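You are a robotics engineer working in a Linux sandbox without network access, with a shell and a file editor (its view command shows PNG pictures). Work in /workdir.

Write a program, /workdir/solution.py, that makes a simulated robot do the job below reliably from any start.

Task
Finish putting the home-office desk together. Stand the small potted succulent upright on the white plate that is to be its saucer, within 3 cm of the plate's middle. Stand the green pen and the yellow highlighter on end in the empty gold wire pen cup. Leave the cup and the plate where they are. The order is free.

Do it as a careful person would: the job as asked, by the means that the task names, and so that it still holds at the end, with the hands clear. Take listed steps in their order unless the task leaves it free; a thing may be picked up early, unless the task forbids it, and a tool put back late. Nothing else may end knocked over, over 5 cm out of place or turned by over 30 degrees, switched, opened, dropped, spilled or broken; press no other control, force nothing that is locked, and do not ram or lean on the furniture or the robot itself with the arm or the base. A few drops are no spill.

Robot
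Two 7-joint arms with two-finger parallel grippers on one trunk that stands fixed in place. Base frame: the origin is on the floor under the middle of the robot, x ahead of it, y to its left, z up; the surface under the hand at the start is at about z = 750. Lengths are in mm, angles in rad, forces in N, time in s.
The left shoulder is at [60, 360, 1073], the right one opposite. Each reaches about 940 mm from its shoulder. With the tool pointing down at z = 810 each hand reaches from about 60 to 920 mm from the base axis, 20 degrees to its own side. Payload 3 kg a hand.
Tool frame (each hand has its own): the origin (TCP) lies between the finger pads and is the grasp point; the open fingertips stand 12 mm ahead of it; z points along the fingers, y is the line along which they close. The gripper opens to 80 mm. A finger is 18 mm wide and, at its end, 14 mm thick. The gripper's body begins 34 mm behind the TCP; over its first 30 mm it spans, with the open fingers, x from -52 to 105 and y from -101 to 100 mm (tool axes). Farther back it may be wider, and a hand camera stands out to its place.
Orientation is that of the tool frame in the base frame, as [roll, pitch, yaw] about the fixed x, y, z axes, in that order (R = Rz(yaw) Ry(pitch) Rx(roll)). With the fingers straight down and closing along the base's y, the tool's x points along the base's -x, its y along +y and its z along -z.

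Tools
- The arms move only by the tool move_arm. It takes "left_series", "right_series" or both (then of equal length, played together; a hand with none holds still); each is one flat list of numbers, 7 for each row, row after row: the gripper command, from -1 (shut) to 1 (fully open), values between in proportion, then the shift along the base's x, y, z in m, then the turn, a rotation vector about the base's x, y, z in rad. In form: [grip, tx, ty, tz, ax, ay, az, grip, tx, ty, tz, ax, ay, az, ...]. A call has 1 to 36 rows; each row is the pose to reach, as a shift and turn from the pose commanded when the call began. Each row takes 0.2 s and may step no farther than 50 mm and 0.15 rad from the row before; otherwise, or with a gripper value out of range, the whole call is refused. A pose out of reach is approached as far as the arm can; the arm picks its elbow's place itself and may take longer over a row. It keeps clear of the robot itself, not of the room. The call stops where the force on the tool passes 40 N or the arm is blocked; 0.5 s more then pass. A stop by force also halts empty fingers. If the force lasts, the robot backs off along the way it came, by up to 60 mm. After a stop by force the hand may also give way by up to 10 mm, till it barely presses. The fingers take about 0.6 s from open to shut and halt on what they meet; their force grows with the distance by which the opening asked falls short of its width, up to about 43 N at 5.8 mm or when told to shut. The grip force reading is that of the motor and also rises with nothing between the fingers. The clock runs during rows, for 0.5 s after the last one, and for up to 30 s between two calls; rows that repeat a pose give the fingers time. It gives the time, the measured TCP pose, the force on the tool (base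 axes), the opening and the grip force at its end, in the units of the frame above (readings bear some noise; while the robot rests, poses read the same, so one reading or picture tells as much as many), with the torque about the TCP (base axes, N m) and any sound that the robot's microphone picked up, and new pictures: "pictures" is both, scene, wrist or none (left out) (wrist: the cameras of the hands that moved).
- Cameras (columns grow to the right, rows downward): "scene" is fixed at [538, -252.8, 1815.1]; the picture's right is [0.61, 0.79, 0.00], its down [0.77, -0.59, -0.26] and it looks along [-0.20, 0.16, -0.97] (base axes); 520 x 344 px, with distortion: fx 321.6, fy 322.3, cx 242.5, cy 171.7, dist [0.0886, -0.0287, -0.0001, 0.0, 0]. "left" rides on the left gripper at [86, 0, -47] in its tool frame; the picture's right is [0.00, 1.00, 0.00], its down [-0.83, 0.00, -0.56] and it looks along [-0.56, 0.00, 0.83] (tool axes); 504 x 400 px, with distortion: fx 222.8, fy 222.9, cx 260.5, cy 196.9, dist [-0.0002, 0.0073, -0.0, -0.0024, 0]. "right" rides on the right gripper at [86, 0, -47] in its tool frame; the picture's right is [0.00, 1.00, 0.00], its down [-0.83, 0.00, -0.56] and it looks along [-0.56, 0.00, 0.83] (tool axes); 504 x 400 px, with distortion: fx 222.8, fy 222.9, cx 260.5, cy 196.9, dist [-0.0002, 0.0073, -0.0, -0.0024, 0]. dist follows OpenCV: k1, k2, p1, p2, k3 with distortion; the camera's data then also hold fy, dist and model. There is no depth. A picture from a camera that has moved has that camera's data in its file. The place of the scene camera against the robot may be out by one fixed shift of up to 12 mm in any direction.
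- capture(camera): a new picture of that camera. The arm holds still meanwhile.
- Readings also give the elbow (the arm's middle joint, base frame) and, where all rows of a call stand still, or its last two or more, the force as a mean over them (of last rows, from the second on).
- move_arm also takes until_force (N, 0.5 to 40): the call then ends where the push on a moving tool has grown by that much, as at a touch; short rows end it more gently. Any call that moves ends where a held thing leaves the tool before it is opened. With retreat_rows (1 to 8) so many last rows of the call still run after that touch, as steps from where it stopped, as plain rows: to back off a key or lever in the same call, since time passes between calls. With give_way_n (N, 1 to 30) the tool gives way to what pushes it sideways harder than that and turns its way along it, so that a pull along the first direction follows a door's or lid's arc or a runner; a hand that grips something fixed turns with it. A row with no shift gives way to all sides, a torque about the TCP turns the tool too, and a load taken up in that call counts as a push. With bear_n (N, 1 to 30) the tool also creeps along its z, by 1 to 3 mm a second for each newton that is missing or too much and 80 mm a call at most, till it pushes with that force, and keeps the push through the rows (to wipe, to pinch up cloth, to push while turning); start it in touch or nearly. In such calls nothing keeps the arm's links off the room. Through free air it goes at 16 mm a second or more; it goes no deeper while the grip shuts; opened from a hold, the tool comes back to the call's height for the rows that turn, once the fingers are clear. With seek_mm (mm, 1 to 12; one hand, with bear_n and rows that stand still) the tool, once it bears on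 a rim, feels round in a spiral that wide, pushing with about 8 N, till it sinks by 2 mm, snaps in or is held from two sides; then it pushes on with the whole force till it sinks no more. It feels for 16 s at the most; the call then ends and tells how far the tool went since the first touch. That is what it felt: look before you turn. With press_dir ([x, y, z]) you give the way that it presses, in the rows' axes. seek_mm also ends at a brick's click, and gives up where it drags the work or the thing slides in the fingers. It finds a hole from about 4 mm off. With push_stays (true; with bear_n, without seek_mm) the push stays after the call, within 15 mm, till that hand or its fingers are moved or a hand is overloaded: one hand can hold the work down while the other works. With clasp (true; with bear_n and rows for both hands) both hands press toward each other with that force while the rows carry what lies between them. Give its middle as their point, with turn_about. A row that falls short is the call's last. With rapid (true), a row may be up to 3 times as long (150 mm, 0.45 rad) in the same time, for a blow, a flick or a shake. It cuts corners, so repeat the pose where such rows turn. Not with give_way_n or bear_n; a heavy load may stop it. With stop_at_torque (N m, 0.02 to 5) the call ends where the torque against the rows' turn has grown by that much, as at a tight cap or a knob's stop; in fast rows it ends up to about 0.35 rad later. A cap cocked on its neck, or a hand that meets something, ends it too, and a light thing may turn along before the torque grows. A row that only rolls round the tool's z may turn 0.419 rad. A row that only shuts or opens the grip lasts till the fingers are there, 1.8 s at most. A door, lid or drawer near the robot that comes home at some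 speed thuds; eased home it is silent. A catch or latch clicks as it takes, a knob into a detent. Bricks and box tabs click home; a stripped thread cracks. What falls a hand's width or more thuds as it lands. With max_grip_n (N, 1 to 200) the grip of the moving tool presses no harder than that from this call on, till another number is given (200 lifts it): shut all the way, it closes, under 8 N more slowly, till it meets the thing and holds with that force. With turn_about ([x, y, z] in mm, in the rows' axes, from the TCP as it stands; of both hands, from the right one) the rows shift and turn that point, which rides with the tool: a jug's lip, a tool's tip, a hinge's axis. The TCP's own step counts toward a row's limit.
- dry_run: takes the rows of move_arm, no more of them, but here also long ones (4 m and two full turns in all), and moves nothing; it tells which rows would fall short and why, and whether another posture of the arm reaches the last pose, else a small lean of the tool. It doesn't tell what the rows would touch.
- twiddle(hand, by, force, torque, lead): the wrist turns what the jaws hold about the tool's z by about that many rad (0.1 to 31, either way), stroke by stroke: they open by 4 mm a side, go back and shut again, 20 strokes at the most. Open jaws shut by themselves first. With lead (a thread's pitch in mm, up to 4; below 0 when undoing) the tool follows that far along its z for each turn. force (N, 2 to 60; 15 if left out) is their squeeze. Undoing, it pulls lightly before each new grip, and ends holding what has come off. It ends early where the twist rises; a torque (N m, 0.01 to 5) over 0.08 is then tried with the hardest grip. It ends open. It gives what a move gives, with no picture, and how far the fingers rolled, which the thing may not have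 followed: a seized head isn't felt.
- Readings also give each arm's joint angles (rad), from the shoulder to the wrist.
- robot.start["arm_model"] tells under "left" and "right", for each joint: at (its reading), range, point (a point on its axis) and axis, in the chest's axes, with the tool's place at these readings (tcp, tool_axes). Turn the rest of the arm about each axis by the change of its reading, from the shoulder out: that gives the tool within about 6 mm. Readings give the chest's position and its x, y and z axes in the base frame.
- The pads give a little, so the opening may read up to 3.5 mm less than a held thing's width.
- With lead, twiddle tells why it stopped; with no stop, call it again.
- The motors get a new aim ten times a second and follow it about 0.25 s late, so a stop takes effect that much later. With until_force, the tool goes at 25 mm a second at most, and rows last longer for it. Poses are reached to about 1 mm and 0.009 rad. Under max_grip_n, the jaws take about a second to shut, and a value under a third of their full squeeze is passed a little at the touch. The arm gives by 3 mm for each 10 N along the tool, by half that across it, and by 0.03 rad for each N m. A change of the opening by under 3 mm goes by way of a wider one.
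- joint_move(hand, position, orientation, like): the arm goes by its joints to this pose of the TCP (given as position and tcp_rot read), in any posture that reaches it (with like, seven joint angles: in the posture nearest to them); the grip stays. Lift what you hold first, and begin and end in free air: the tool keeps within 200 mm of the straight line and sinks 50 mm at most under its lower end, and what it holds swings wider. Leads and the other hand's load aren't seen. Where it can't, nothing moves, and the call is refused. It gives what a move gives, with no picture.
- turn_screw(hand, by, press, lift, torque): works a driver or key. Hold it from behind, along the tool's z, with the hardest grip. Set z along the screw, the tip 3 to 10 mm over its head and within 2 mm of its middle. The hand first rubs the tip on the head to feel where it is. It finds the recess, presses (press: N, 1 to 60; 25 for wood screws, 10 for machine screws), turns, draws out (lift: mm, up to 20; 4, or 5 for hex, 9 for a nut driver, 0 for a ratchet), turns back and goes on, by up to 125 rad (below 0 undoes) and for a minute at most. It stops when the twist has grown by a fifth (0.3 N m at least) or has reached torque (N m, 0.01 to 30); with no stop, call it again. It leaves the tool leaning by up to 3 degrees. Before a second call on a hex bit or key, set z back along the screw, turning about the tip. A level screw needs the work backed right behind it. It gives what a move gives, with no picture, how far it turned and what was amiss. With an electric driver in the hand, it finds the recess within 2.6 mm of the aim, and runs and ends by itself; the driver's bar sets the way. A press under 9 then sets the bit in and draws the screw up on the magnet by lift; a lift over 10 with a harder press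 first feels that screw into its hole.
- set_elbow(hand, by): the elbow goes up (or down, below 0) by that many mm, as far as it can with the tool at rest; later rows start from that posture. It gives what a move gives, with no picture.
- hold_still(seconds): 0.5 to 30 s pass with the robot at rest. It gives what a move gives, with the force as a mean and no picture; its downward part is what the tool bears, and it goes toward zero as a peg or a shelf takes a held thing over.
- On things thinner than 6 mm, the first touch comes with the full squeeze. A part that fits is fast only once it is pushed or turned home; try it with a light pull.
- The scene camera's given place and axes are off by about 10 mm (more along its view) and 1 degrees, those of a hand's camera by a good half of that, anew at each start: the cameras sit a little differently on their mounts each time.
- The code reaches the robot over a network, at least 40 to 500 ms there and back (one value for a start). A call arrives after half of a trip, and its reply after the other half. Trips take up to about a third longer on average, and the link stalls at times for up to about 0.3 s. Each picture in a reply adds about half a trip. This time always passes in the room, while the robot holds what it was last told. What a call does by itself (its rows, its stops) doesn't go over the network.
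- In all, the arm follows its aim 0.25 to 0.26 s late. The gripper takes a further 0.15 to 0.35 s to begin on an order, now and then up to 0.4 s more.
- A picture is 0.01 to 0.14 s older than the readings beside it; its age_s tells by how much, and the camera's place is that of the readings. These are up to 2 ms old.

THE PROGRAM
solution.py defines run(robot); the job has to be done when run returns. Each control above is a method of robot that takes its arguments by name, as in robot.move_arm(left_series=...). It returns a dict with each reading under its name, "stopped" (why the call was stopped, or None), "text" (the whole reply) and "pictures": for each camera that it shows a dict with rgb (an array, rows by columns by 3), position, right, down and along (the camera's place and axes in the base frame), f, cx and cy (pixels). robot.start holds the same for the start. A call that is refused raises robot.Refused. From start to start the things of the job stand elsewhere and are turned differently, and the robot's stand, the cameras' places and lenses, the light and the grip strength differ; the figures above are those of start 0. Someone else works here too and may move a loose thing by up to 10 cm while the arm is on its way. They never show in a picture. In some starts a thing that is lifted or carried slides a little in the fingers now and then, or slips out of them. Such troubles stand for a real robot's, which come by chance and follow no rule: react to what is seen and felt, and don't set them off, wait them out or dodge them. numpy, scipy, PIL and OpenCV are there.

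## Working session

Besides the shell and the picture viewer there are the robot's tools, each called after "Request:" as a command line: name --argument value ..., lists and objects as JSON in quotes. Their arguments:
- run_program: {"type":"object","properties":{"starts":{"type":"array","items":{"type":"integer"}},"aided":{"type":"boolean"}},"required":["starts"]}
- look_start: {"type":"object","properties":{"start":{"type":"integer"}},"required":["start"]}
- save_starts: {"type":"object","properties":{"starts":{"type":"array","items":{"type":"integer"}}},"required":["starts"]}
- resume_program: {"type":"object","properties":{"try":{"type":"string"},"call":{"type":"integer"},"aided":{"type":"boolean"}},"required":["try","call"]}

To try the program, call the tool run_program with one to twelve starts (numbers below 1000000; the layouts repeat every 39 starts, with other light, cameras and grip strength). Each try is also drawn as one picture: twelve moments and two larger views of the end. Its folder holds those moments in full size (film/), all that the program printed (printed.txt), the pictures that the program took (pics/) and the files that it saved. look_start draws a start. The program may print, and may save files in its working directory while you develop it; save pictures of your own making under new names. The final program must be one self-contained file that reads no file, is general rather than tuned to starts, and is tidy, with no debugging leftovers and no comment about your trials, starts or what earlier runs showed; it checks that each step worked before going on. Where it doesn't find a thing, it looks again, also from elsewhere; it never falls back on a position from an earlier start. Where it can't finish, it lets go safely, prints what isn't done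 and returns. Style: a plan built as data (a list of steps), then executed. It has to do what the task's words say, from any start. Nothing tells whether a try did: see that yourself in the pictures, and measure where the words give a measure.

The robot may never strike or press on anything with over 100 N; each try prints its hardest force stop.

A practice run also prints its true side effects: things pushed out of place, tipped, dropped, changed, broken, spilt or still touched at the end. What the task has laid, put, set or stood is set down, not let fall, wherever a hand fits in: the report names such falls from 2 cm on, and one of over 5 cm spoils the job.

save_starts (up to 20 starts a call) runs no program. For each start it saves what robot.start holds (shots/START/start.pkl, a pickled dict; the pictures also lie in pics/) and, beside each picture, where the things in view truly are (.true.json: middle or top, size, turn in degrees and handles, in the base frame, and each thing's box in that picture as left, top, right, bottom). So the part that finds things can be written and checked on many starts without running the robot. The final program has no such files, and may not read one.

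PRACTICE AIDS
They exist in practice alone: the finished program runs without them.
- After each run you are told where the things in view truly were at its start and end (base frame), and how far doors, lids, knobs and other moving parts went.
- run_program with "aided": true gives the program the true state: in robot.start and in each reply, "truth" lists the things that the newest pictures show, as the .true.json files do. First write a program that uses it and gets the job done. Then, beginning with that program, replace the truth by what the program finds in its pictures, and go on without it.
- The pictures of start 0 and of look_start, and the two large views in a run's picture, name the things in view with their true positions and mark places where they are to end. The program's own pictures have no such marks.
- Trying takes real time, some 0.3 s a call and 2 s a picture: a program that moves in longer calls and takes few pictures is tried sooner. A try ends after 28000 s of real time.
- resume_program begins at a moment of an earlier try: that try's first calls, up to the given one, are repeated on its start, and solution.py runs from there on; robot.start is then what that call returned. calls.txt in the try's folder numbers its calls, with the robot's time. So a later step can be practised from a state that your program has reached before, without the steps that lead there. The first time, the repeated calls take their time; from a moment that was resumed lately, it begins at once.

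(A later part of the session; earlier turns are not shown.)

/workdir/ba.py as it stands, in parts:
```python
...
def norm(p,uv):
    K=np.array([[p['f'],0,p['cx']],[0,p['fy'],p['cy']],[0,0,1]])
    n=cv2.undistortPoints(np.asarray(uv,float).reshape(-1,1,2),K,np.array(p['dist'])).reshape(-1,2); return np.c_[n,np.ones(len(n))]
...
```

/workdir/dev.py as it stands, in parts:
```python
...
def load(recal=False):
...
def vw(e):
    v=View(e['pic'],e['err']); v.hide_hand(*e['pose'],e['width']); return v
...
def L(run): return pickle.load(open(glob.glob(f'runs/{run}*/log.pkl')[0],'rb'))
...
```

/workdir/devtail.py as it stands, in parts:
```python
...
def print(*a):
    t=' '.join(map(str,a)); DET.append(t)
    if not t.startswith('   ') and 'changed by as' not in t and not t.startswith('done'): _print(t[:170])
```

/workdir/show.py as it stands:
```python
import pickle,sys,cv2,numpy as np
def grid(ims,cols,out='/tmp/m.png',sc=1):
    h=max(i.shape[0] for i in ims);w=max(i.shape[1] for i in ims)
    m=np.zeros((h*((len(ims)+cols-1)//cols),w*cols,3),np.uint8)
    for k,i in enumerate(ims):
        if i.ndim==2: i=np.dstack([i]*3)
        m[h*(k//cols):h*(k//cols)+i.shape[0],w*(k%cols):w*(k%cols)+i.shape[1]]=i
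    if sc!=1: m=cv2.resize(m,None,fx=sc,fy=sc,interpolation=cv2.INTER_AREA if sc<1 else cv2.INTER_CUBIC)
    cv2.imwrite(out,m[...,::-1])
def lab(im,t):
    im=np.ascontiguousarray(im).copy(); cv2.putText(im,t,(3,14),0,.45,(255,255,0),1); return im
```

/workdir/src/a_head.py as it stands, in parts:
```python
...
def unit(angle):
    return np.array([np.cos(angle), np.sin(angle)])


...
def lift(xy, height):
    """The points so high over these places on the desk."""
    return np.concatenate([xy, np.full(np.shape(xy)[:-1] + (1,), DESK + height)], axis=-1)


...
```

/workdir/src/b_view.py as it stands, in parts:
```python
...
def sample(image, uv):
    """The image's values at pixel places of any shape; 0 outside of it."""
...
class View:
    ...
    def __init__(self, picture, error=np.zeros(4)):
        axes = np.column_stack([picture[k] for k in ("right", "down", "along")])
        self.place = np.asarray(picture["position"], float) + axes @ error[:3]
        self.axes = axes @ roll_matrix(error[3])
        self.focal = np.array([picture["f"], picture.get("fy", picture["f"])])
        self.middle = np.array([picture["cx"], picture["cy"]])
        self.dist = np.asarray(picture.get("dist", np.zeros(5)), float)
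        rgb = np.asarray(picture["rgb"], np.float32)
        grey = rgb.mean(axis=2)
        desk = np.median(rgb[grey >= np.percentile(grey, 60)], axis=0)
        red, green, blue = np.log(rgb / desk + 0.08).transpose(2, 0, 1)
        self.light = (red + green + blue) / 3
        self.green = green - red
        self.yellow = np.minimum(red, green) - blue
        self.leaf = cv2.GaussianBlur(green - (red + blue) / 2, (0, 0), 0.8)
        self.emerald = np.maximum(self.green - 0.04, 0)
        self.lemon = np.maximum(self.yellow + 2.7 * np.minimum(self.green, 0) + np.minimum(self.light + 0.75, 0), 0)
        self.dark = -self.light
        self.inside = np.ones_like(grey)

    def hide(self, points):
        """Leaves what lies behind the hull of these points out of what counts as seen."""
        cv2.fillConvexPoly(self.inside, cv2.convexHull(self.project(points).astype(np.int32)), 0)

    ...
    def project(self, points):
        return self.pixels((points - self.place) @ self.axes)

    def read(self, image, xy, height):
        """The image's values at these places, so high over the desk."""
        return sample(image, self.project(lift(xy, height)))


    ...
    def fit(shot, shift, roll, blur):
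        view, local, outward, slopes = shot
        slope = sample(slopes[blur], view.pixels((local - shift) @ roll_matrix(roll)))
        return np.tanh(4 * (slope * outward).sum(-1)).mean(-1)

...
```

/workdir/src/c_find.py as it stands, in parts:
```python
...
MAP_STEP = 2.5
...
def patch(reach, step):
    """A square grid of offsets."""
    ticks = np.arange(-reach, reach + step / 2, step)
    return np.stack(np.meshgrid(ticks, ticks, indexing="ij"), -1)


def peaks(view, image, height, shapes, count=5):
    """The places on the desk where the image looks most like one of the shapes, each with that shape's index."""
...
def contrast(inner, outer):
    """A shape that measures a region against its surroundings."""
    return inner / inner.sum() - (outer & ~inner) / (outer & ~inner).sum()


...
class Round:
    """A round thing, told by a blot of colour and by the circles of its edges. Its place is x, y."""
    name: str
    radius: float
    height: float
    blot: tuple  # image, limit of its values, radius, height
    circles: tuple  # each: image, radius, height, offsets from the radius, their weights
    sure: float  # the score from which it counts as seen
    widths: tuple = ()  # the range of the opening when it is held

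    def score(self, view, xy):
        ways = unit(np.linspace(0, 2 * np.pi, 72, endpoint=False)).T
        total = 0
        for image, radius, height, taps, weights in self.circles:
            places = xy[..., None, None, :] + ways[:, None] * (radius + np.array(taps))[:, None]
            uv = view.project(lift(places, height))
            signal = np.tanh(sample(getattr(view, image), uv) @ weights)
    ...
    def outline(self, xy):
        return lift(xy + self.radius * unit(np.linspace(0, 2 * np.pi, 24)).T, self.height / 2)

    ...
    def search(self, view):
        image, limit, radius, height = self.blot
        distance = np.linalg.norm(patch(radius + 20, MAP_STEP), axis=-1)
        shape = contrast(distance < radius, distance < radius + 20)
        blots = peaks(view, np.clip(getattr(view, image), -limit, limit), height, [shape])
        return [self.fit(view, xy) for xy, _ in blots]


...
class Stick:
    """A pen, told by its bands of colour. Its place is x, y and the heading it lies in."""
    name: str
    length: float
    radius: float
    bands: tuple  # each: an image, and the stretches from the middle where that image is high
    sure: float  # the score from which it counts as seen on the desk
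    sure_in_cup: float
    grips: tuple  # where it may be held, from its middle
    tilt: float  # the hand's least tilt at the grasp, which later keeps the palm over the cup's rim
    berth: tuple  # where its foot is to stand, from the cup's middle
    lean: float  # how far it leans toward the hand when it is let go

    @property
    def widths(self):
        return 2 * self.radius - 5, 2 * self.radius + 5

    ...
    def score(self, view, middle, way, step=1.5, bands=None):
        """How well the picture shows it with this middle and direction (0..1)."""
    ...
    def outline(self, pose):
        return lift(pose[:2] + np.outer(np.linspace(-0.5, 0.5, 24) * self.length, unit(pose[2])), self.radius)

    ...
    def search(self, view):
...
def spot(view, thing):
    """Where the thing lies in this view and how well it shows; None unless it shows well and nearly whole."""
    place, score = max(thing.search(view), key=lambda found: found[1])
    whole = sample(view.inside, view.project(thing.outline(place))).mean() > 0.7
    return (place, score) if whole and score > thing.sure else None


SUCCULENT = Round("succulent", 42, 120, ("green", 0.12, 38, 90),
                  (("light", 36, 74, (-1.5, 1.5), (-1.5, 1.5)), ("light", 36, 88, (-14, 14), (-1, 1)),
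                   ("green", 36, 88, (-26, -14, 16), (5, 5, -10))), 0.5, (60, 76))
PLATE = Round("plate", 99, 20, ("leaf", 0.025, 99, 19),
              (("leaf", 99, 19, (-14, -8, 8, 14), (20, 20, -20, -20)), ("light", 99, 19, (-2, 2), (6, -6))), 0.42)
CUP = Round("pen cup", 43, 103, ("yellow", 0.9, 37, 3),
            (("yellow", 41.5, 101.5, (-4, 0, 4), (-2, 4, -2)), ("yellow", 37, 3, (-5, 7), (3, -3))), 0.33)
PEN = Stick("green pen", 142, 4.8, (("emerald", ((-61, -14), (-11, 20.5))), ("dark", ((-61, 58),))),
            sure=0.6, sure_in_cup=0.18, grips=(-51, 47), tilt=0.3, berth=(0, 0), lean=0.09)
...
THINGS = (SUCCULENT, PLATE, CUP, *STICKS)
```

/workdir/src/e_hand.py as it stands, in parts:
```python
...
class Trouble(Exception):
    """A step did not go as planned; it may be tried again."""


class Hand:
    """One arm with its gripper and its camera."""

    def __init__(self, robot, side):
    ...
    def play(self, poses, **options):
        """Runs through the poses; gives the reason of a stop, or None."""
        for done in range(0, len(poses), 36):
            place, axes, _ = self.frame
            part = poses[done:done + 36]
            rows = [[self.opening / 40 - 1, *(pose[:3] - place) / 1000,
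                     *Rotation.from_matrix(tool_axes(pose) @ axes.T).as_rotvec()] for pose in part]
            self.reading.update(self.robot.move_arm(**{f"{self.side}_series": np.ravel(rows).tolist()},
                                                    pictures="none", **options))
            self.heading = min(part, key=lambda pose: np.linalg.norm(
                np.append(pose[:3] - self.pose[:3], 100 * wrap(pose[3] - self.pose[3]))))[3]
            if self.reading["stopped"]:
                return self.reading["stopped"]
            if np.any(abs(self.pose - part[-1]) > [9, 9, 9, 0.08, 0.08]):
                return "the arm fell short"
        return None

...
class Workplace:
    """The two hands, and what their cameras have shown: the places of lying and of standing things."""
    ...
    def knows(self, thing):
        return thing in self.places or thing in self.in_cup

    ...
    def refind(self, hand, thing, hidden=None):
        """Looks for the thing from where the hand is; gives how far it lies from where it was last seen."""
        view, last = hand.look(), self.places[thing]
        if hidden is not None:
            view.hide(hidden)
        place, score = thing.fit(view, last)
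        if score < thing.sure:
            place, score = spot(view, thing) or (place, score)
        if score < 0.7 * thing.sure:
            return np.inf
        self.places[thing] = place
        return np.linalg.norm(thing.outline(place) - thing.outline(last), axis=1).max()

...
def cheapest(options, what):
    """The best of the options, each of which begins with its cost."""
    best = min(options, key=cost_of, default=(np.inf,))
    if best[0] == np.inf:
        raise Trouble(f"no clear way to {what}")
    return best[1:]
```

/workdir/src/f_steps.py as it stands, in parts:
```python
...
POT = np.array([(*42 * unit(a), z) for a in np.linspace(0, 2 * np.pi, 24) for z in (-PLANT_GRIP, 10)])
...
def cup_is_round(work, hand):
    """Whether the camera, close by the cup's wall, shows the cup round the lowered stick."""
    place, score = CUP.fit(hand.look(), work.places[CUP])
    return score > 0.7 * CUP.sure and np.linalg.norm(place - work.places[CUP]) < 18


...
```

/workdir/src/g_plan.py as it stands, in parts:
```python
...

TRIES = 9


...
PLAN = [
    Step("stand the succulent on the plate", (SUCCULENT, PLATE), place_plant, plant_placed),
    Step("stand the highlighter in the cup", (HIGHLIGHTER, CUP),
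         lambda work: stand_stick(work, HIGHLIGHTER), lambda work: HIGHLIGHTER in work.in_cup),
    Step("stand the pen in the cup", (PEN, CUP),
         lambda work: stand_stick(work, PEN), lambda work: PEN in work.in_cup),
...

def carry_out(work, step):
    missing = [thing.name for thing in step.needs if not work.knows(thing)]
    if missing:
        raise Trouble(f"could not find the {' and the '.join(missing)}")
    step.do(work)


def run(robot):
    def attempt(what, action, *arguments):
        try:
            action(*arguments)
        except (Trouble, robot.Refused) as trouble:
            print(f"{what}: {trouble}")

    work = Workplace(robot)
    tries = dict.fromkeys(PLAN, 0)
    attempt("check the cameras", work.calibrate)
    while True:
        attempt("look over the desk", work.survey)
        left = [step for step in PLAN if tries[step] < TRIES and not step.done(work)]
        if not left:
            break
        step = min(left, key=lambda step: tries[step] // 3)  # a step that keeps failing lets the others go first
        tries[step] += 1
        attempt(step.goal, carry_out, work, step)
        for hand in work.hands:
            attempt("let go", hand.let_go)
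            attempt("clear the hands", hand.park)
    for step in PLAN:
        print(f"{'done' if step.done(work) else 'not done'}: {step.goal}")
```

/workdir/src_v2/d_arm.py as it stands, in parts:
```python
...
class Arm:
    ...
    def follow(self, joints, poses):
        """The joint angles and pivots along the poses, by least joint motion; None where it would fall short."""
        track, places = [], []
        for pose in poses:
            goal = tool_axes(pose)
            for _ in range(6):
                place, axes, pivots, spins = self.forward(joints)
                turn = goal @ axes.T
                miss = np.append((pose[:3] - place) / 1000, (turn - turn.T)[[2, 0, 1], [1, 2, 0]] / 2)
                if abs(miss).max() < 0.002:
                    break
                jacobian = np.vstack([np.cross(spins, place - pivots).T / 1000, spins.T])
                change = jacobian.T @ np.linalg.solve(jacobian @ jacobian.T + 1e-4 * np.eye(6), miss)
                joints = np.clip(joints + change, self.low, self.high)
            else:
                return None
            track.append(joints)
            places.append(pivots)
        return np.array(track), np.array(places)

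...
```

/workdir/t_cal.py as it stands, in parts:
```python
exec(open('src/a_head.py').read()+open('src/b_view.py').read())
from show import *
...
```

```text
truly, at the end (base frame, mm): potted succulent middle [372.0, -402.0, 816.0], turned -85.0 degrees; side plate middle [374.0, -402.0, 760.0], turned -171.0 degrees; pen middle [537.0, 178.0, 822.0], turned -58.0 degrees; pen cup top [550.0, 160.0, 753.0], turned -90.0 degrees; highlighter middle [567.0, 160.0, 815.0], turned 95.0 degrees; rubber stamp middle [600.0, -700.0, 789.0], turned -55.0 degrees; alt key middle [674.0, 573.0, 761.0], slid to -0.0 (shut 0.0, open 2.0); notebook middle [670.0, -560.0, 756.0], turned -99.0 degrees; right desk drawer middle [450.0, -555.0, 654.0], slid to 0.0 (shut 0.0, open 320.0); space key middle [674.0, 507.0, 761.0], slid to -0.0 (shut 0.0, open 2.0); ink pad middle [625.0, -800.0, 758.0], turned -90.0 degrees; shift key middle [695.0, 588.0, 761.0], slid to -0.0 (shut 0.0, open 2.0); z key middle [695.0, 556.0, 761.0], slid to -0.0 (shut 0.0, open 2.0); x key middle [695.0, 537.0, 761.0], slid to -0.0 (shut 0.0, open 2.0); c key middle [695.0, 517.0, 761.0], slid to -0.0 (shut 0.0, open 2.0); v key middle [695.0, 498.0, 761.0], slid to -0.0 (shut 0.0, open 2.0)
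truly, parts that move: number pad clear key slides from 0 (shut) to 2 (open) mm: -0 at the start, -0 to -0 on the way, -0 at the end; number pad plus key slides from 0 (shut) to 2 (open) mm: -0 at the start, -0 to -0 on the way, -0 at the end; number pad dot key slides from 0 (shut) to 2 (open) mm: -0 at the start, -0 to -0 on the way, -0 at the end; number pad zero key slides from 0 (shut) to 2 (open) mm: -0 at the start, -0 to -0 on the way, -0 at the end; right arrow key slides from 0 (shut) to 2 (open) mm: -0 at the start, -0 to -0 on the way, -0 at the end; number pad dash key slides from 0 (shut) to 2 (open) mm: -0 at the start, -0 to -0 on the way, -0 at the end; number pad three key slides from 0 (shut) to 2 (open) mm: -0 at the start, -0 to -0 on the way, -0 at the end; down arrow key slides from 0 (shut) to 2 (open) mm: -0 at the start, -0 to -0 on the way, -0 at the end
stand the succulent on the plate: the succulent has been moved
t 320.0 real 593

start 90: the program ran to its end; ended at 357 s after 123 calls; force stops 0; side effects: none; picture: runs/014_start90/film.png
truly, at the start (base frame, mm): potted succulent middle [533.0, 37.0, 810.0], turned -104.0 degrees; side plate middle [391.0, -289.0, 760.0], turned 37.0 degrees; pen middle [400.0, -8.0, 755.0], turned 86.0 degrees; pen cup top [550.0, 210.0, 753.0], turned -90.0 degrees; highlighter middle [494.0, 416.0, 758.0], turned 142.0 degrees; pen cup middle [550.0, 210.0, 801.0], turned -90.0 degrees; number pad clear key middle [674.0, 341.0, 761.0], slid to -0.0 (shut 0.0, open 2.0); number pad dot key middle [695.0, 331.0, 761.0], slid to -0.0 (shut 0.0, open 2.0); number pad plus key middle [695.0, 312.0, 761.0], slid to -0.0 (shut 0.0, open 2.0); number pad zero key middle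 [695.0, 360.0, 761.0], slid to -0.0 (shut 0.0, open 2.0); right arrow key middle [674.0, 406.0, 761.0], slid to -0.0 (shut 0.0, open 2.0); down arrow key middle [674.0, 426.0, 761.0], slid to -0.0 (shut 0.0, open 2.0); number pad three key middle [715.0, 331.0, 761.0], slid to -0.0 (shut 0.0, open 2.0); number pad two key middle [715.0, 351.0, 761.0], slid to -0.0 (shut 0.0, open 2.0); number pad dash key middle [715.0, 312.0, 761.0], slid to -0.0 (shut 0.0, open 2.0); right shift key middle [695.0, 409.0, 761.0], slid to -0.0 (shut 0.0, open 2.0)
truly, at the end (base frame, mm): potted succulent middle [395.0, -291.0, 816.0], turned -104.0 degrees; side plate middle [391.0, -289.0, 760.0], turned 37.0 degrees; pen middle [535.0, 232.0, 823.0], turned -65.0 degrees; pen cup top [550.0, 210.0, 753.0], turned -90.0 degrees; highlighter middle [563.0, 213.0, 815.0], turned 104.0 degrees; rubber stamp middle [600.0, -650.0, 789.0], turned -55.0 degrees; ink pad middle [625.0, -750.0, 758.0], turned -90.0 degrees; space key middle [674.0, 557.0, 761.0], slid to -0.0 (shut 0.0, open 2.0); notebook middle [670.0, -510.0, 756.0], turned -99.0 degrees; print key middle [674.0, 489.0, 761.0], slid to -0.0 (shut 0.0, open 2.0); v key middle [695.0, 548.0, 761.0], slid to -0.0 (shut 0.0, open 2.0); b key middle [695.0, 528.0, 761.0], slid to -0.0 (shut 0.0, open 2.0); left arrow key middle [674.0, 465.0, 761.0], slid to -0.0 (shut 0.0, open 2.0); n key middle [695.0, 509.0, 761.0], slid to -0.0 (shut 0.0, open 2.0)
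truly, parts that move: number pad clear key slides from 0 (shut) to 2 (open) mm: -0 at the start, -0 to -0 on the way, -0 at the end; number pad dot key slides from 0 (shut) to 2 (open) mm: -0 at the start, -0 to -0 on the way, -0 at the end; number pad plus key slides from 0 (shut) to 2 (open) mm: -0 at the start, -0 to -0 on the way, -0 at the end; number pad zero key slides from 0 (shut) to 2 (open) mm: -0 at the start, -0 to -0 on the way, -0 at the end; right arrow key slides from 0 (shut) to 2 (open) mm: -0 at the start, -0 to -0 on the way, -0 at the end; down arrow key slides from 0 (shut) to 2 (open) mm: -0 at the start, -0 to -0 on the way, -0 at the end; number pad three key slides from 0 (shut) to 2 (open) mm: -0 at the start, -0 to -0 on the way, -0 at the end; number pad two key slides from 0 (shut) to 2 (open) mm: -0 at the start, -0 to -0 on the way, -0 at the end
stand the highlighter in the cup: the yellow highlighter has been moved
316 l n=15 [ 400.   600.  1080.     3.1    0. ] err [ 0.2 -2.8  9.8] w 79.9 F [-0.8  0.1 -0.1] q [ 0.13 -0.54 -0.66  2.44 -0.36  1.16 -0.31] dq 0.04 the arm fell short
look over the desk: left hand: the arm fell short
stand the succulent on the plate: could not find the succulent and the plate
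t 356.5 real 654
```

```bash
cd /workdir; echo 79; grep -E 'survey|standing' runs/014_start79/det.txt | sed 's/ \+/ /g' | cut -c1-170; echo 86;  grep -E 'survey' runs/014_start86/det.txt | sed 's/ \+/ /g' | cut -c1-170; echo 90; tail -12 runs/014_start90/det.txt | sed 's/ \+/ /g' | cut -c1-200; awk '$2>300 && $2<325' runs/014_start90/calls.txt | cut -c1-100
```

```text
79
1 survey ulent [506. -45.2] n cup [547.3 109.5] ghter [558.1 277. 0.9] n pen [442.3 30.7 -0.1] plate [ 410.3 -369.5]
17 survey n cup [547.4 109.4] ghter [558.6 276.5 0.9] n pen [441.5 30.7 6.2] plate [ 412.3 -368.9] ulent [ 413.8 -371.8]
30 standing yellow highlighter [566. 110.43 753. ] [563.58 111.73 874.97] 0.79
40 survey n cup [549.2 109.1] n pen [441.8 30.3 -0.1] plate [ 412.1 -369. ] ulent [ 414.1 -371.9]
53 standing yellow highlighter [567.11 110.96 753. ] [562.07 111.38 874.9 ] 0.76
53 standing green pen [549.01 102.54 753. ] [528.92 153.06 884.18] 0.49
63 survey n cup [549. 109.5] plate [ 412.3 -369. ] ulent [ 413.1 -371.7]
86
1 survey n cup [496.5 158.7] ghter [451.2 262.9 6.1] n pen [333.9 -1.5 7.2] ulent [ 433. -158.8] plate [ 380.9 -384.1]
7 survey n cup [497.8 158.6] ghter [451.4 262.8 6.1] n pen [334. -1.7 0.9] ulent [ 379. -389.3] plate [ 381.2 -384. ]
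20 survey n cup [497.3 157.7] n pen [334.6 -1.3 7.2] ulent [ 378.5 -389.8] plate [ 381.4 -384. ]
37 survey n cup [497.8 158.2] ulent [ 379.1 -389.4] plate [ 380.6 -383.9]
90
32 slid [ 0.2 0. -0.07 -0.22 0. 1.29] 0.86 w 11.0
295 l n=39 [531.1 235.1 874.6 2.1 -1.4] err [ 0.1 1. -0.1] w 11.0 F [ 0.2 -0.3 -0.1] q [ 1.6 -1.57 -1.84 2.64 0.67 -0.1 -2.46] dq 0.06 stopped in row 3 (left hand): the force on the tool changed by as
33 cup round True pose [531.2 236.1 874.5 2.1 -1.37]
316 l n=15 [ 400. 600. 1080. 3.1 0. ] err [ 0.2 -2.8 9.8] w 79.9 F [-0.8 0.1 -0.1] q [ 0.13 -0.54 -0.66 2.44 -0.36 1.16 -0.31] dq 0.04 the arm fell short
look over the desk: left hand: the arm fell short
stand the succulent on the plate: could not find the succulent and the plate
39 standing yellow highlighter [563.34 211.8 753. ] [561.48 212.1 874.99] 0.84
39 standing green pen [542.71 207.31 753. ] [528.67 253.05 886.7 ] 0.61
39 survey n cup [547. 209.9] ulent [ 392.3 -293.1] plate [ 390.1 -290.5]
done: stand the succulent on the plate
done: stand the highlighter in the cup
done: stand the pen in the cup
105 300.3 s move_arm
106 307.1 s move_arm
107 311.2 s move_arm
108 311.5 s capture
109 315.5 s move_arm
110 317.3 s move_arm
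111 321.3 s move_arm
112 321.6 s capture
```

```bash
cd /workdir; for r in 80 82; do echo $r; grep -E 'survey|standing|in the cup:' runs/014_start$r/det.txt | sed 's/ulent.*plate \[[^]]*\]//; s/ \+/ /g' | cut -c1-125; done; cat > t19.py <<'E'
from dev import *
log=L('014_start90')
for i,e in list(enumerate(log))[-9:]: print(i,e['tag'],e['hand'],e['time'],e['p5'].round(2))
log=L('014_start79')
for i,e in enumerate(log):
    if e['tag']=='survey' and i<14:
        v=vw(e); print(i,e['hand'],e['p5'][:3].round(),[ (t.name[-5:],(lambda f:(f[0][:2].round().tolist(),round(float(f[1]),2)))(max(t.search(v),key=lambda f:f[1]))) for t in (CUP,PLATE,PEN)])
E
python t19.py | cut -c1-200
```

```text
80
1 survey 
7 survey n cup [497.7 211.7] ghter [445.4 333.7 4.6] n pen [347.9 29.4 8. ] 
stand the highlighter in the cup: left hand: stopped in row 8 (left hand): the held thing left the tool; the commanded pose i
17 standing yellow highlighter [480.58 205.8 753. ] [466.48 225.05 872.64] 0.21
17 survey n cup [498.9 210.2] ghter [446.3 332. 4.6] n pen [348.1 28.8 1.7] 
stand the highlighter in the cup: the yellow highlighter is not in the fingers
27 standing yellow highlighter [501.78 213.1 753. ] [481.76 243.16 869.53] 0.21
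27 survey n cup [498.8 209.2] ghter [447. 333.9 4.6] n pen [348. 29. 1.7] 
stand the highlighter in the cup: left hand: stopped in row 13 (left hand): the held thing left the tool; the commanded pose 
37 standing yellow highlighter [505.94 239.62 753. ] [468.94 228.05 868.67] 0.22
37 survey n cup [498.9 210.1] ghter [413.1 310.6 3.7] n pen [347.7 28.6 8. ] 
stand the pen in the cup: the green pen is not in the fingers
49 standing yellow highlighter [509.71 216.94 753. ] [499.78 246.23 871.02] 0.26
49 standing green pen [496.41 214.94 753. ] [498.26 253.25 889.72] 0.63
49 survey n cup [499.4 209.7] ghter [413.3 310.5 3.7] 
stand the highlighter in the cup: the yellow highlighter is not in the fingers
59 standing yellow highlighter [519.48 201.64 753. ] [489.89 233.68 866.94] 0.28
59 standing green pen [496.49 215.4 753. ] [498.1 253.34 889.83] 0.65
59 survey n cup [499. 210.2] ghter [433.6 317.5 3.7] 
74 standing yellow highlighter [517.85 203.99 753. ] [513.67 202.27 874.92] 0.72
74 standing green pen [496.9 215.17 753. ] [498.03 253.51 889.72] 0.64
74 survey n cup [498.9 211. ] 
82
1 survey 
5 survey 
11 survey n cup [546.5 160.7] ghter [437. 258. 4.4] n pen [422. 8.4 4.4] 
stand the highlighter in the cup: left hand: stopped in row 24 (left hand): the held thing left the tool; the commanded pose 
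21 standing yellow highlighter [528.68 130.99 753. ] [514. 172.54 866.76] 0.31
21 survey n cup [546.9 159.3] ghter [445.8 224. 2.3] n pen [421.9 8.9 4.4] 
stand the highlighter in the cup: right hand: stopped in row 6 (right hand): the held thing left the tool; the commanded pose
31 standing yellow highlighter [526.9 131.44 753. ] [513.77 171.34 867.54] 0.30
31 survey n cup [546.6 158.6] ghter [446.3 224.6 2.2] n pen [421.8 8.7 4.4] 
stand the highlighter in the cup: right hand: stopped in row 8 (right hand): the held thing left the tool; the commanded pose
41 standing yellow highlighter [528.7 139.06 753. ] [515.29 177.59 867.98] 0.32
41 survey n cup [546.9 158.6] ghter [378.2 313.4 2.2] n pen [421.8 8.6 4.4] 
stand the pen in the cup: left hand: stopped in row 18 (left hand): the held thing left the tool; the commanded pose is now t
51 standing yellow highlighter [528.12 137. 753. ] [515.76 176.01 867.93] 0.32
51 standing green pen [516.91 141.59 753. ] [516.91 141.59 895. ] 0.00
51 survey n cup [546.9 159.6] ghter [378.2 313.3 2.2] n pen [420.5 104.6 9.3] 
64 standing yellow highlighter [550.02 153.32 753. ] [549.45 123.01 871.17] 0.35
64 standing green pen [546.57 156.47 753. ] [553.77 114.44 888.45] 0.73
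64 survey n cup [546.6 158.5] ghter [378.3 313.1 2.2] 
stand the highlighter in the cup: left hand: stopped in row 10 (left hand): the held thing left the tool; the commanded pose 
74 standing yellow highlighter [551.8 151.72 753. ] [537.12 138.07 873.34] 0.33
74 standing green pen [546.9 156.31 753. ] [553.18 115.68 888.92] 0.74
74 survey n cup [547.1 158.7] ghter [472.8 129.7 1.6] 
89 standing yellow highlighter [565.38 168.52 753. ] [564.92 168.98 875. ] 0.83
89 standing green pen [546.86 156.56 753. ] [552.88 115.8 888.89] 0.73
89 survey n cup [546.5 158.6] 
31 re_cup left 279.8 [ 489.3  178.9 1010.7    2.1   -0.1]
32 stand_stick left 283.8 [ 531.5  233.5 1023.2    2.1   -1.4]
33 cup_is_round left 294.9 [531.2 236.1 874.5   2.1  -1.4]
34 survey left 311.2 [ 520.9  235.9 1077.2    3.1    0.5]
35 survey left 321.3 [ 519.2  234.7 1075.4    3.1    0.5]
36 survey right 334.5 [ 518.5 -231.9 1079.6    3.1    0.5]
37 look_into_cup left 345.9 [ 571.3  294.3 1010.9    3.1    0.1]
38 look_into_cup left 348.6 [ 524.3  210.4 1008.6    3.1    0.1]
39 look_into_cup left 351.3 [ 564.7  119.6 1009.6    3.1    0.1]
0 left [ 520.  234. 1079.] [('n cup', ([549.0, 111.0], 0.61)), ('plate', ([561.0, -73.0], 0.21)), ('n pen', ([442.0, 31.0], 0.86))]
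1 right [ 520. -236. 1082.] [('n cup', ([547.0, 110.0], 0.66)), ('plate', ([410.0, -370.0], 0.63)), ('n pen', ([402.0, 32.0], 0.54))]
6 left [ 521.  233. 1080.] [('n cup', ([549.0, 111.0], 0.62)), ('plate', ([528.0, 48.0], 0.17)), ('n pen', ([443.0, 31.0], 0.87))]
7 right [ 521. -236. 1079.] [('n cup', ([547.0, 109.0], 0.67)), ('plate', ([411.0, -369.0], 0.64)), ('n pen', ([440.0, 30.0], 0.77))]
8 left [ 499.  222. 1019.] [('n cup', ([549.0, 111.0], 0.6)), ('plate', ([555.0, 46.0], 0.25)), ('n pen', ([441.0, 30.0], 0.87))]
9 right [ 501. -219. 1020.] [('n cup', ([749.0, -187.0], 0.15)), ('plate', ([412.0, -369.0], 0.71)), ('n pen', ([441.0, 29.0], 0.75))]
10 left [ 472.   18. 1060.] [('n cup', ([548.0, 109.0], 0.62)), ('plate', ([569.0, 166.0], 0.18)), ('n pen', ([441.0, 31.0], 0.9))]
11 right [ 471.  -17. 1060.] [('n cup', ([547.0, 106.0], 0.63)), ('plate', ([413.0, -369.0], 0.68)), ('n pen', ([441.0, 30.0], 0.84))]
12 left [ 482.  420. 1063.] [('n cup', ([550.0, 109.0], 0.64)), ('plate', ([746.0, 293.0], 0.17)), ('n pen', ([442.0, 30.0], 0.88))]
13 right [ 482. -419. 1060.] [('n cup', ([251.0, -389.0], 0.15)), ('plate', ([413.0, -370.0], 0.64)), ('n pen', ([906.0, -366.0], 0.32))]
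```

```bash
cd /workdir; cat > t20.py <<'E'
from dev import *
log=L('014_start79'); ims=[]
for i in (1,7,9,11,13,15,17):
    e=log[i]; v=vw(e); tr=np.array([412,-366.]) if i>5 else np.array([505,-43.])
    s=SUCCULENT.search(v); p,f=SUCCULENT.fit(v,tr)
    parts=[Round('',42,120,SUCCULENT.blot,(c,),.5).score(v,p) for c in SUCCULENT.circles]
    print(i,e['hand'],[(a.round().tolist(),round(float(b),2)) for a,b in s][:5],'| local',p,round(f,2),np.round(parts,2).tolist())
    uv=v.project(lift(tr,60)).astype(int); im=cv2.getRectSubPix(e['pic']['rgb'],(140,140),(float(uv[0]),float(uv[1])))
    ims.append(lab(im,str(i)))
grid(ims,7,sc=1.5)
E
python t20.py | cut -c1-250
```

```text
1 right [([504.0, -43.0], 0.68), ([655.0, -625.0], 0.14), ([297.0, -195.0], 0.28), ([624.0, -77.0], 0.1), ([336.0, -486.0], 0.09)] | local [504.5 -43.1] 0.68 [0.59, 0.83, 0.6]
7 right [([648.0, -623.0], 0.15), ([296.0, -196.0], 0.3), ([623.0, -77.0], 0.09), ([334.0, -486.0], 0.09), ([249.0, -428.0], 0.01)] | local [ 410.  -370.9] 0.59 [0.67, 0.87, 0.21]
9 right [([814.0, -392.0], 0.16), ([842.0, -323.0], 0.0), ([339.0, -161.0], 0.05), ([594.0, -448.0], 0.13), ([656.0, -54.0], 0.07)] | local [ 412.2 -370.5] 0.56 [0.73, 0.83, 0.12]
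11 right [([330.0, 224.0], 0.08), ([326.0, -168.0], 0.07), ([756.0, -88.0], 0.3), ([328.0, 191.0], 0.08), ([821.0, -21.0], 0.14)] | local [ 414.1 -352.1] 0.26 [0.07, 0.53, 0.18]
13 right [([612.0, -604.0], 0.02), ([546.0, -642.0], 0.09), ([332.0, -525.0], 0.06), ([802.0, -403.0], 0.23), ([335.0, -180.0], 0.06)] | local [ 411.2 -365.7] 0.64 [0.74, 0.91, 0.26]
15 right [([593.0, 37.0], 0.08), ([574.0, -15.0], 0.07), ([617.0, -431.0], 0.17), ([601.0, -512.0], 0.0), ([653.0, -523.0], 0.04)] | local [ 423.8 -363.7] 0.15 [0.08, 0.36, 0.0]
17 right [([414.0, -372.0], 0.63), ([550.0, 12.0], 0.12), ([741.0, -134.0], 0.35), ([574.0, -436.0], 0.18), ([821.0, -61.0], 0.15)] | local [ 413.8 -371.8] 0.63 [0.52, 0.83, 0.54]
```

View /tmp/m.png

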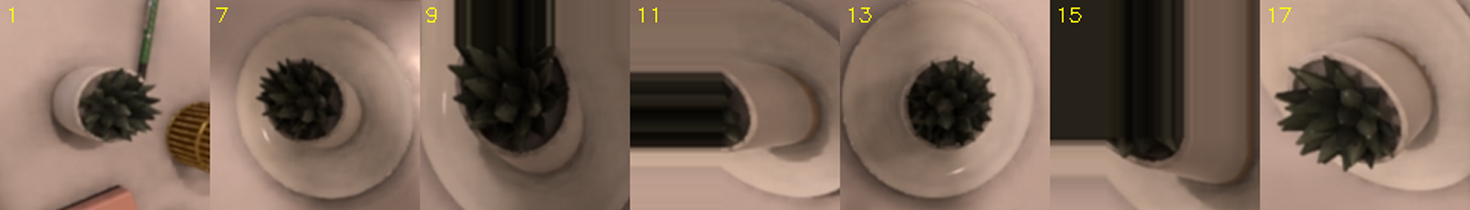

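```bash
cd /workdir; cat > t21.py <<'E'
from dev import *
def chroma(e,off,sg):
    rgb=np.asarray(e['pic']['rgb'],np.float32); grey=rgb.mean(2); desk=np.median(rgb[grey>=np.percentile(grey,60)],axis=0)
    r,g,b=np.log(cv2.GaussianBlur(rgb,(0,0),sg)/desk+off).transpose(2,0,1); return g-r
res=[]
for d in sorted(glob.glob('runs/009_*')+glob.glob('runs/01[034]_*'))[int(sys.argv[1])::2]:
    log=pickle.load(open(d+'/log.pkl','rb')); seen=set()
    for i,e in enumerate(log):
        if e['tag']!='survey': continue
        nxt=next((x for x in log[i:] if 'succulent' in x['places'] and x['tag']!='survey'),None)
        tr=np.array(e['T']['potted succulent']['centre'][:2]) if 'potted succulent' in e['T'] else nxt['places']['succulent'] if nxt else None
        if tr is None: continue
        key=(e['hand'],tuple((e['p5'][:2]/20).round()),tuple((tr/40).round()))
        if key in seen: continue
        seen.add(key); v=vw(e); v.g2=chroma(e,.02,1.2); v.g3=chroma(e,.005,1.5)
        whole=sample(v.inside,v.project(SUCCULENT.outline(tr))).mean()>.95 and sample(v.inside,v.project(lift(tr+42*unit(np.linspace(0,6.3,24)).T,100))).mean()>.95
        C=SUCCULENT.circles; out={}
        for name,img,lim,k in (('now','green',.12,1),('g2','g2',.15,1),('g3','g3',.15,1),('dark','dark',2,1)):
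            ci='green' if img=='dark' else img
            th=Round('',42,120,(img,lim,38,90),(C[0],C[1],(ci,)+C[2][1:]),.5)
            s=th.search(v); near=[f for p,f in s if np.linalg.norm(p-tr)<20]; far=[(f,p) for p,f in s if np.linalg.norm(p-tr)>45]
            out[name]=(max(near,default=0),*max(far,key=lambda x:x[0],default=(0,None)))
        res.append((d[5:],i,whole,out))
pickle.dump(res,open(f'/tmp/s{sys.argv[1]}.pkl','wb'))
E
(python t21.py 0 & python t21.py 1; wait); cat > t22.py <<'E'
import pickle,numpy as np
np.set_printoptions(precision=2,suppress=True,linewidth=200)
r=sum((pickle.load(open(f'/tmp/s{i}.pkl','rb')) for i in (0,1)),[])
print(len(r),sum(x[2] for x in r))
for n in r[0][3]:
    a=np.sort([x[3][n][0] for x in r if x[2]]); b=sorted(((round(float(x[3][n][1]),2),x[0],x[1],x[3][n][2].round().tolist()) for x in r if x[3][n][2] is not None),reverse=True)
    print(n,'true lowest',a[:14],'median',np.median(a).round(2),'\n   false',b[:4])
E
python t22.py
```

```text
203 118
now true lowest [0.   0.   0.   0.63 0.64 0.65 0.66 0.66 0.67 0.67 0.67 0.67 0.67 0.67] median 0.72 
   false [(0.46, '010_start25', 1, [765.0, -94.0]), (0.46, '009_start6', 7, [821.0, -86.0]), (0.43, '010_start25', 19, [766.0, -93.0]), (0.42, '009_start9', 1, [820.0, -90.0])]
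g2 true lowest [0.   0.   0.67 0.69 0.7  0.7  0.71 0.71 0.72 0.72 0.72 0.72 0.72 0.72] median 0.76 
   false [(0.49, '010_start25', 1, [766.0, -94.0]), (0.47, '009_start6', 7, [819.0, -88.0]), (0.46, '010_start25', 19, [766.0, -94.0]), (0.45, '009_start6', 1, [821.0, -88.0])]
g3 true lowest [0.   0.   0.69 0.71 0.71 0.71 0.72 0.72 0.73 0.73 0.73 0.73 0.73 0.73] median 0.77 
   false [(0.5, '010_start25', 1, [766.0, -94.0]), (0.49, '014_start82', 5, [772.0, -93.0]), (0.48, '009_start6', 7, [819.0, -88.0]), (0.47, '010_start25', 19, [766.0, -94.0])]
dark true lowest [0.59 0.63 0.64 0.64 0.65 0.66 0.66 0.67 0.67 0.67 0.67 0.67 0.67 0.67] median 0.72 
   false [(0.46, '010_start25', 1, [765.0, -94.0]), (0.46, '009_start6', 7, [821.0, -86.0]), (0.45, '014_start82', 5, [770.0, -92.0]), (0.45, '009_start4', 7, [765.0, -92.0])]
```

```bash
cd /workdir; python - <<'E'
def sub(p,*pairs):
    s=open(p).read()
    for a,b in pairs:
        assert s.count(a)==1,(p,a,s.count(a)); s=s.replace(a,b)
    open(p,'w').write(s)
sub('src/b_view.py',
 ('''        self.dark = -self.light
''','''        self.dark = -self.light
        red, green, _ = np.log(cv2.GaussianBlur(rgb, (0, 0), 1.2) / desk + 0.02).transpose(2, 0, 1)
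        self.foliage = green - red  # shows in nearly black leaves too
'''))
sub('src/c_find.py',
 ('''told by a blot of colour and by the circles''','''told by blots of colour and by the circles'''),
 ('''    blot: tuple  # image, limit of its values, radius, height
''','''    blots: tuple  # each: image, limit of its values, radius, height
'''),
 ('''        image, limit, radius, height = self.blot
        distance = np.linalg.norm(patch(radius + 20, MAP_STEP), axis=-1)
        shape = contrast(distance < radius, distance < radius + 20)
        blots = peaks(view, np.clip(getattr(view, image), -limit, limit), height, [shape])
        return [self.fit(view, xy) for xy, _ in blots]
''','''        places = []
        for image, limit, radius, height in self.blots:
            distance = np.linalg.norm(patch(radius + 20, MAP_STEP), axis=-1)
            shape = contrast(distance < radius, distance < radius + 20)
            places += peaks(view, np.clip(getattr(view, image), -limit, limit), height, [shape])
        return [self.fit(view, xy) for xy, _ in places]
'''),
 ('''42, 120, ("green", 0.12, 38, 90),''','''42, 120, (("dark", 2, 38, 90), ("foliage", 0.15, 38, 90)),'''),
 ('''("green", 36, 88, (-26, -14, 16), (5, 5, -10))), 0.5, (60, 76))''','''("foliage", 36, 88, (-26, -14, 16), (5, 5, -10))), 0.56, (60, 76))'''),
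 ('''99, 20, ("leaf", 0.025, 99, 19),''','''99, 20, (("leaf", 0.025, 99, 19),),'''),
 ('''43, 103, ("yellow", 0.9, 37, 3),''','''43, 103, (("yellow", 0.9, 37, 3),),'''))
sub('src/e_hand.py',
 ('''    """A step did not go as planned; it may be tried again."""
''','''    """A step did not go as planned; it may be tried again."""


class Stuck(Trouble):
    """A step cannot go on as things lie, so that trying it again at once is of little use."""
'''),
 ('[9, 9, 9, 0.08, 0.08]','[12, 12, 12, 0.08, 0.08]'),
 ('raise Trouble(f"no clear way to {what}")','raise Stuck(f"no clear way to {what}")'))
s=open('src/g_plan.py').read()
s=s.replace('TRIES = 9\n','TURN = 5  # after so many tries a step lets the others go first\nTRIES = 4 * TURN\n')
s=s[:s.index('def carry_out')]+'''def carry_out(work, step):
    missing = [thing.name for thing in step.needs if not work.knows(thing)]
    if missing:
        raise Stuck(f"could not find the {' and the '.join(missing)}")
    step.do(work)


def attempt(work, what, action, times=1):
    """Runs the action until it goes through, at most so many times; gives its last trouble, or None."""
    last = None
    for _ in range(times):
        try:
            action()
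            return None
        except (Trouble, work.robot.Refused) as trouble:
            print(f"{what}: {trouble}")
            last = trouble
    return last


def run(robot):
    work = Workplace(robot)
    tries = dict.fromkeys(PLAN, 0)
    attempt(work, "check the cameras", work.calibrate, times=3)
    while True:
        attempt(work, "look over the desk", work.survey, times=3)
        left = [step for step in PLAN if tries[step] < TRIES and not step.done(work)]
        if not left:
            break
        step = min(left, key=lambda step: tries[step] // TURN)
        trouble = attempt(work, step.goal, lambda: carry_out(work, step))
        tries[step] += TURN if isinstance(trouble, Stuck) else 1
        for hand in work.hands:
            attempt(work, "let go", hand.let_go, times=2)
            attempt(work, "clear the hands", hand.park, times=2)
    for step in PLAN:
        print(f"{'done' if step.done(work) else 'not done'}: {step.goal}")
'''
open('src/g_plan.py','w').write(s)
E
cat > t23.py <<'E'
from dev import *
res=[]
for d in sorted(glob.glob('runs/009_*')+glob.glob('runs/01[034]_*'))[int(sys.argv[1])::2]:
    log=pickle.load(open(d+'/log.pkl','rb')); seen=set()
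    for i,e in enumerate(log):
        if e['tag']=='re_succulent':
            v=vw(e); p,f=SUCCULENT.fit(v,e['places']['succulent']); tr=np.array(e['T']['potted succulent']['centre'][:2]) if 'potted succulent' in e['T'] else None
            moved=np.linalg.norm(log[i+1]['places'].get('succulent',np.array([0,0]))-e['places']['succulent'])>10
            res.append(('re',d[5:],i,round(e['p5'][2]),round(float(f),2),None if tr is None else round(float(np.linalg.norm(p-tr)),1),bool(moved)))
        if e['tag']=='survey':
            key=(e['hand'],tuple((e['p5'][:2]/20).round()),i>3)
            if key in seen: continue
            seen.add(key); v=vw(e)
            for th in THINGS:
                s=sorted(th.search(v),key=lambda f:-f[1]); top=s[0]; other=[f[1] for f in s if np.linalg.norm(f[0][:2]-top[0][:2])>70]
                res.append(('sv',d[5:],i,th.name,e['hand'],top[0][:2],float(top[1]),float(max(other,default=0)),spot(v,th) is not None if top[1]>th.sure else False))
pickle.dump(res,open(f'/tmp/u{sys.argv[1]}.pkl','wb'))
E
(python t23.py 0 & python t23.py 1; wait); cat > t24.py <<'E'
from dev import *
np.set_printoptions(precision=2)
r=sum((pickle.load(open(f'/tmp/u{i}.pkl','rb')) for i in (0,1)),[])
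re=[x for x in r if x[0]=='re']
print('still',sorted((x[4],x[3],x[1]) for x in re if not x[6])[:6],'err',sorted(x[5] for x in re if x[5] and not x[6])[-5:])
print('moved',[(x[4],x[3],x[5]) for x in re if x[6]])
for th in THINGS:
    a=[x for x in r if x[0]=='sv' and x[3]==th.name]; best={}
    for x in a: best[x[1],x[2]>3]=max(best.get((x[1],x[2]>3),0),x[6]*x[8])
    print(th.name,th.sure,'best per survey',np.sort([v for v in best.values() if v>0])[:6],'none',sum(v==0 for v in best.values()),'| runner-up',np.sort([x[7] for x in a])[-4:])
E
python t24.py
```

```text
Still running in the background as job /tmp/bash_jobs.1000/d57f0fc3008e (pid 4671).
```

```bash
J=/tmp/bash_jobs.1000/d57f0fc3008e; for i in $(seq 110); do [ -f $J/rc ] && break; sleep 5; done; cat $J/rc $J/stdout; tail -5 $J/stderr; ps aux | grep t23 | head -3
```

```text
0
still [(0.44, 840, '014_start80'), (0.47, 839, '010_start23'), (0.5, 839, '009_start4'), (0.5, 841, '014_start82'), (0.51, 840, '009_start2'), (0.51, 840, '009_start9')] err [1.8, 1.8, 1.8, 1.9, 2.0]
moved [(0.56, 840, 0.8), (0.16, 896, 114.9), (0.01, 894, 97.2), (0.12, 896, 32.1), (0.06, 898, None), (0.13, 895, None), (-0.0, 897, None), (0.75, 897, 2.6), (0.79, 896, 1.4), (0.16, 896, 95.2)]
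succulent 0.56 best per survey [0.68 0.69 0.72 0.72 0.72 0.73] none 0 | runner-up [0.46 0.47 0.48 0.48]
plate 0.42 best per survey [0.55 0.56 0.59 0.6  0.6  0.61] none 0 | runner-up [0.28 0.28 0.28 0.29]
pen cup 0.33 best per survey [0.46 0.47 0.47 0.48 0.53 0.53] none 0 | runner-up [0.19 0.2  0.21 0.22]
yellow highlighter 0.72 best per survey [0.9  0.9  0.92 0.92 0.92 0.92] none 0 | runner-up [0.34 0.34 0.36 0.36]
green pen 0.6 best per survey [0.65 0.7  0.71 0.8  0.82 0.82] none 0 | runner-up [0.4  0.41 0.43 0.45]
agent     4812  0.0  0.0   4320  2692 ?        S    21:46   0:00 grep t23
```

```bash
cd /workdir; cat > t25.py <<'E'
from dev import *
N={t.name.split()[-1]:t for t in THINGS}; res={t:([],[]) for t in THINGS}; away={t:[] for t in THINGS}; rng=np.random.default_rng(0)
for d in sorted(glob.glob('runs/009_*')+glob.glob('runs/01[034]_*')):
    log=pickle.load(open(d+'/log.pkl','rb'))
    for i,e in enumerate(log):
        if e['tag'].startswith('re_'):
            th=N[e['tag'][3:]]; v=vw(e); last=e['places'][th.name]
            if th is PLATE: v.hide(e['p5'][:3]+POT)
            p,f=th.fit(v,last); nx=log[i+1]; moved=nx['tag']=='survey'
            res[th][moved].append(round(float(f),2))
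            if not moved and i%2:
                q=last.copy(); q[:2]+=rng.uniform(45,100)*unit(rng.uniform(0,6.28)); p2,f2=th.fit(v,q)
                if np.linalg.norm(p2[:2]-p[:2])>25: away[th].append(round(float(f2),2))
for th in THINGS: print(th.name,'now',round(.7*th.sure,2),'still',len(res[th][0]),sorted(res[th][0])[:6],'gave up',sorted(res[th][1]),'elsewhere',sorted(away[th])[-5:])
E
timeout 550 python t25.py
```

```text
succulent now 0.39 still 137 [0.44, 0.47, 0.5, 0.5, 0.51, 0.51] gave up [-0.0, 0.01, 0.06, 0.12, 0.13, 0.16, 0.16, 0.56, 0.75, 0.79] elsewhere [0.19, 0.2, 0.2, 0.25, 0.29]
plate now 0.29 still 1 [0.5] gave up [0.43, 0.44, 0.44, 0.45, 0.45, 0.46, 0.46, 0.46, 0.47, 0.47, 0.47, 0.48, 0.49, 0.49, 0.49, 0.51, 0.51, 0.51, 0.52, 0.52, 0.52, 0.52, 0.53, 0.54, 0.55, 0.55, 0.55, 0.55, 0.56, 0.57, 0.58, 0.58, 0.58, 0.58, 0.59, 0.59, 0.6, 0.61, 0.61, 0.63, 0.63, 0.64] elsewhere [0.02]
pen cup now 0.23 still 106 [0.38, 0.41, 0.43, 0.43, 0.46, 0.48] gave up [0.59] elsewhere [0.19, 0.21, 0.21, 0.26, 0.35]
yellow highlighter now 0.5 still 227 [0.87, 0.89, 0.89, 0.89, 0.89, 0.89] gave up [-0.01, -0.0, 0.0, 0.03, 0.04] elsewhere [0.59, 0.61, 0.62, 0.64, 0.65]
green pen now 0.42 still 190 [0.67, 0.68, 0.72, 0.73, 0.73, 0.74] gave up [-0.01, 0.02, 0.2] elsewhere [0.19, 0.2, 0.24, 0.34, 0.46]
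```

```bash
cd /workdir; python - <<'E'
def sub(p,*pairs):
    s=open(p).read()
    for a,b in pairs:
        assert s.count(a)==1,(p,a,s.count(a)); s=s.replace(a,b)
    open(p,'w').write(s)
sub('src/c_find.py',
 ('''    sure: float  # the score from which it counts as seen
''','''    sure: float  # the score from which it counts as found
    still_there: float  # the score that will do where it was last seen, since the hand may hide much of it
'''),
 ('''    sure: float  # the score from which it counts as seen on the desk
    sure_in_cup: float
''','''    sure: float  # the score from which it counts as found on the desk
    still_there: float
    sure_in_cup: float
'''))
s=open('src/c_find.py').read()
s=s[:s.index('SUCCULENT = Round')]+'''SUCCULENT = Round("succulent", radius=42, height=120,
                  blots=(("dark", 2, 38, 90), ("foliage", 0.15, 38, 90)),
                  circles=(("light", 36, 74, (-1.5, 1.5), (-1.5, 1.5)), ("light", 36, 88, (-14, 14), (-1, 1)),
                           ("foliage", 36, 88, (-26, -14, 16), (5, 5, -10))),
                  sure=0.56, still_there=0.34, widths=(60, 76))
PLATE = Round("plate", radius=99, height=20,
              blots=(("leaf", 0.025, 99, 19),),
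              circles=(("leaf", 99, 19, (-14, -8, 8, 14), (20, 20, -20, -20)), ("light", 99, 19, (-2, 2), (6, -6))),
              sure=0.42, still_there=0.29)
CUP = Round("pen cup", radius=43, height=103,
            blots=(("yellow", 0.9, 37, 3),),
            circles=(("yellow", 41.5, 101.5, (-4, 0, 4), (-2, 4, -2)), ("yellow", 37, 3, (-5, 7), (3, -3))),
            sure=0.33, still_there=0.23)
PEN = Stick("green pen", length=142, radius=4.8,
            bands=(("emerald", ((-61, -14), (-11, 20.5))), ("dark", ((-61, 58),))),
            sure=0.6, still_there=0.5, sure_in_cup=0.18, grips=(-51, 47), tilt=0.3, berth=(0, 0), lean=0.09)
HIGHLIGHTER = Stick("yellow highlighter", length=122, radius=8.3,
                    bands=tuple((image, ((-52, 16.5), (20.5, 61))) for image in ("lemon", "yellow")),
                    sure=0.72, still_there=0.67, sure_in_cup=0.46, grips=(-50, 50), tilt=0.5, berth=(20, 0), lean=0.04)
STICKS = (HIGHLIGHTER, PEN)
THINGS = (SUCCULENT, PLATE, CUP, *STICKS)
'''
open('src/c_find.py','w').write(s)
sub('src/e_hand.py',('score < 0.7 * thing.sure','score < thing.still_there'))
sub('src/f_steps.py',('score > 0.7 * CUP.sure','score > CUP.still_there'))
E
python build.py; awk 'length>120' solution.py; grep -n '0.7 \*' solution.py; python build.py dev
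```

```text
(no output)
```

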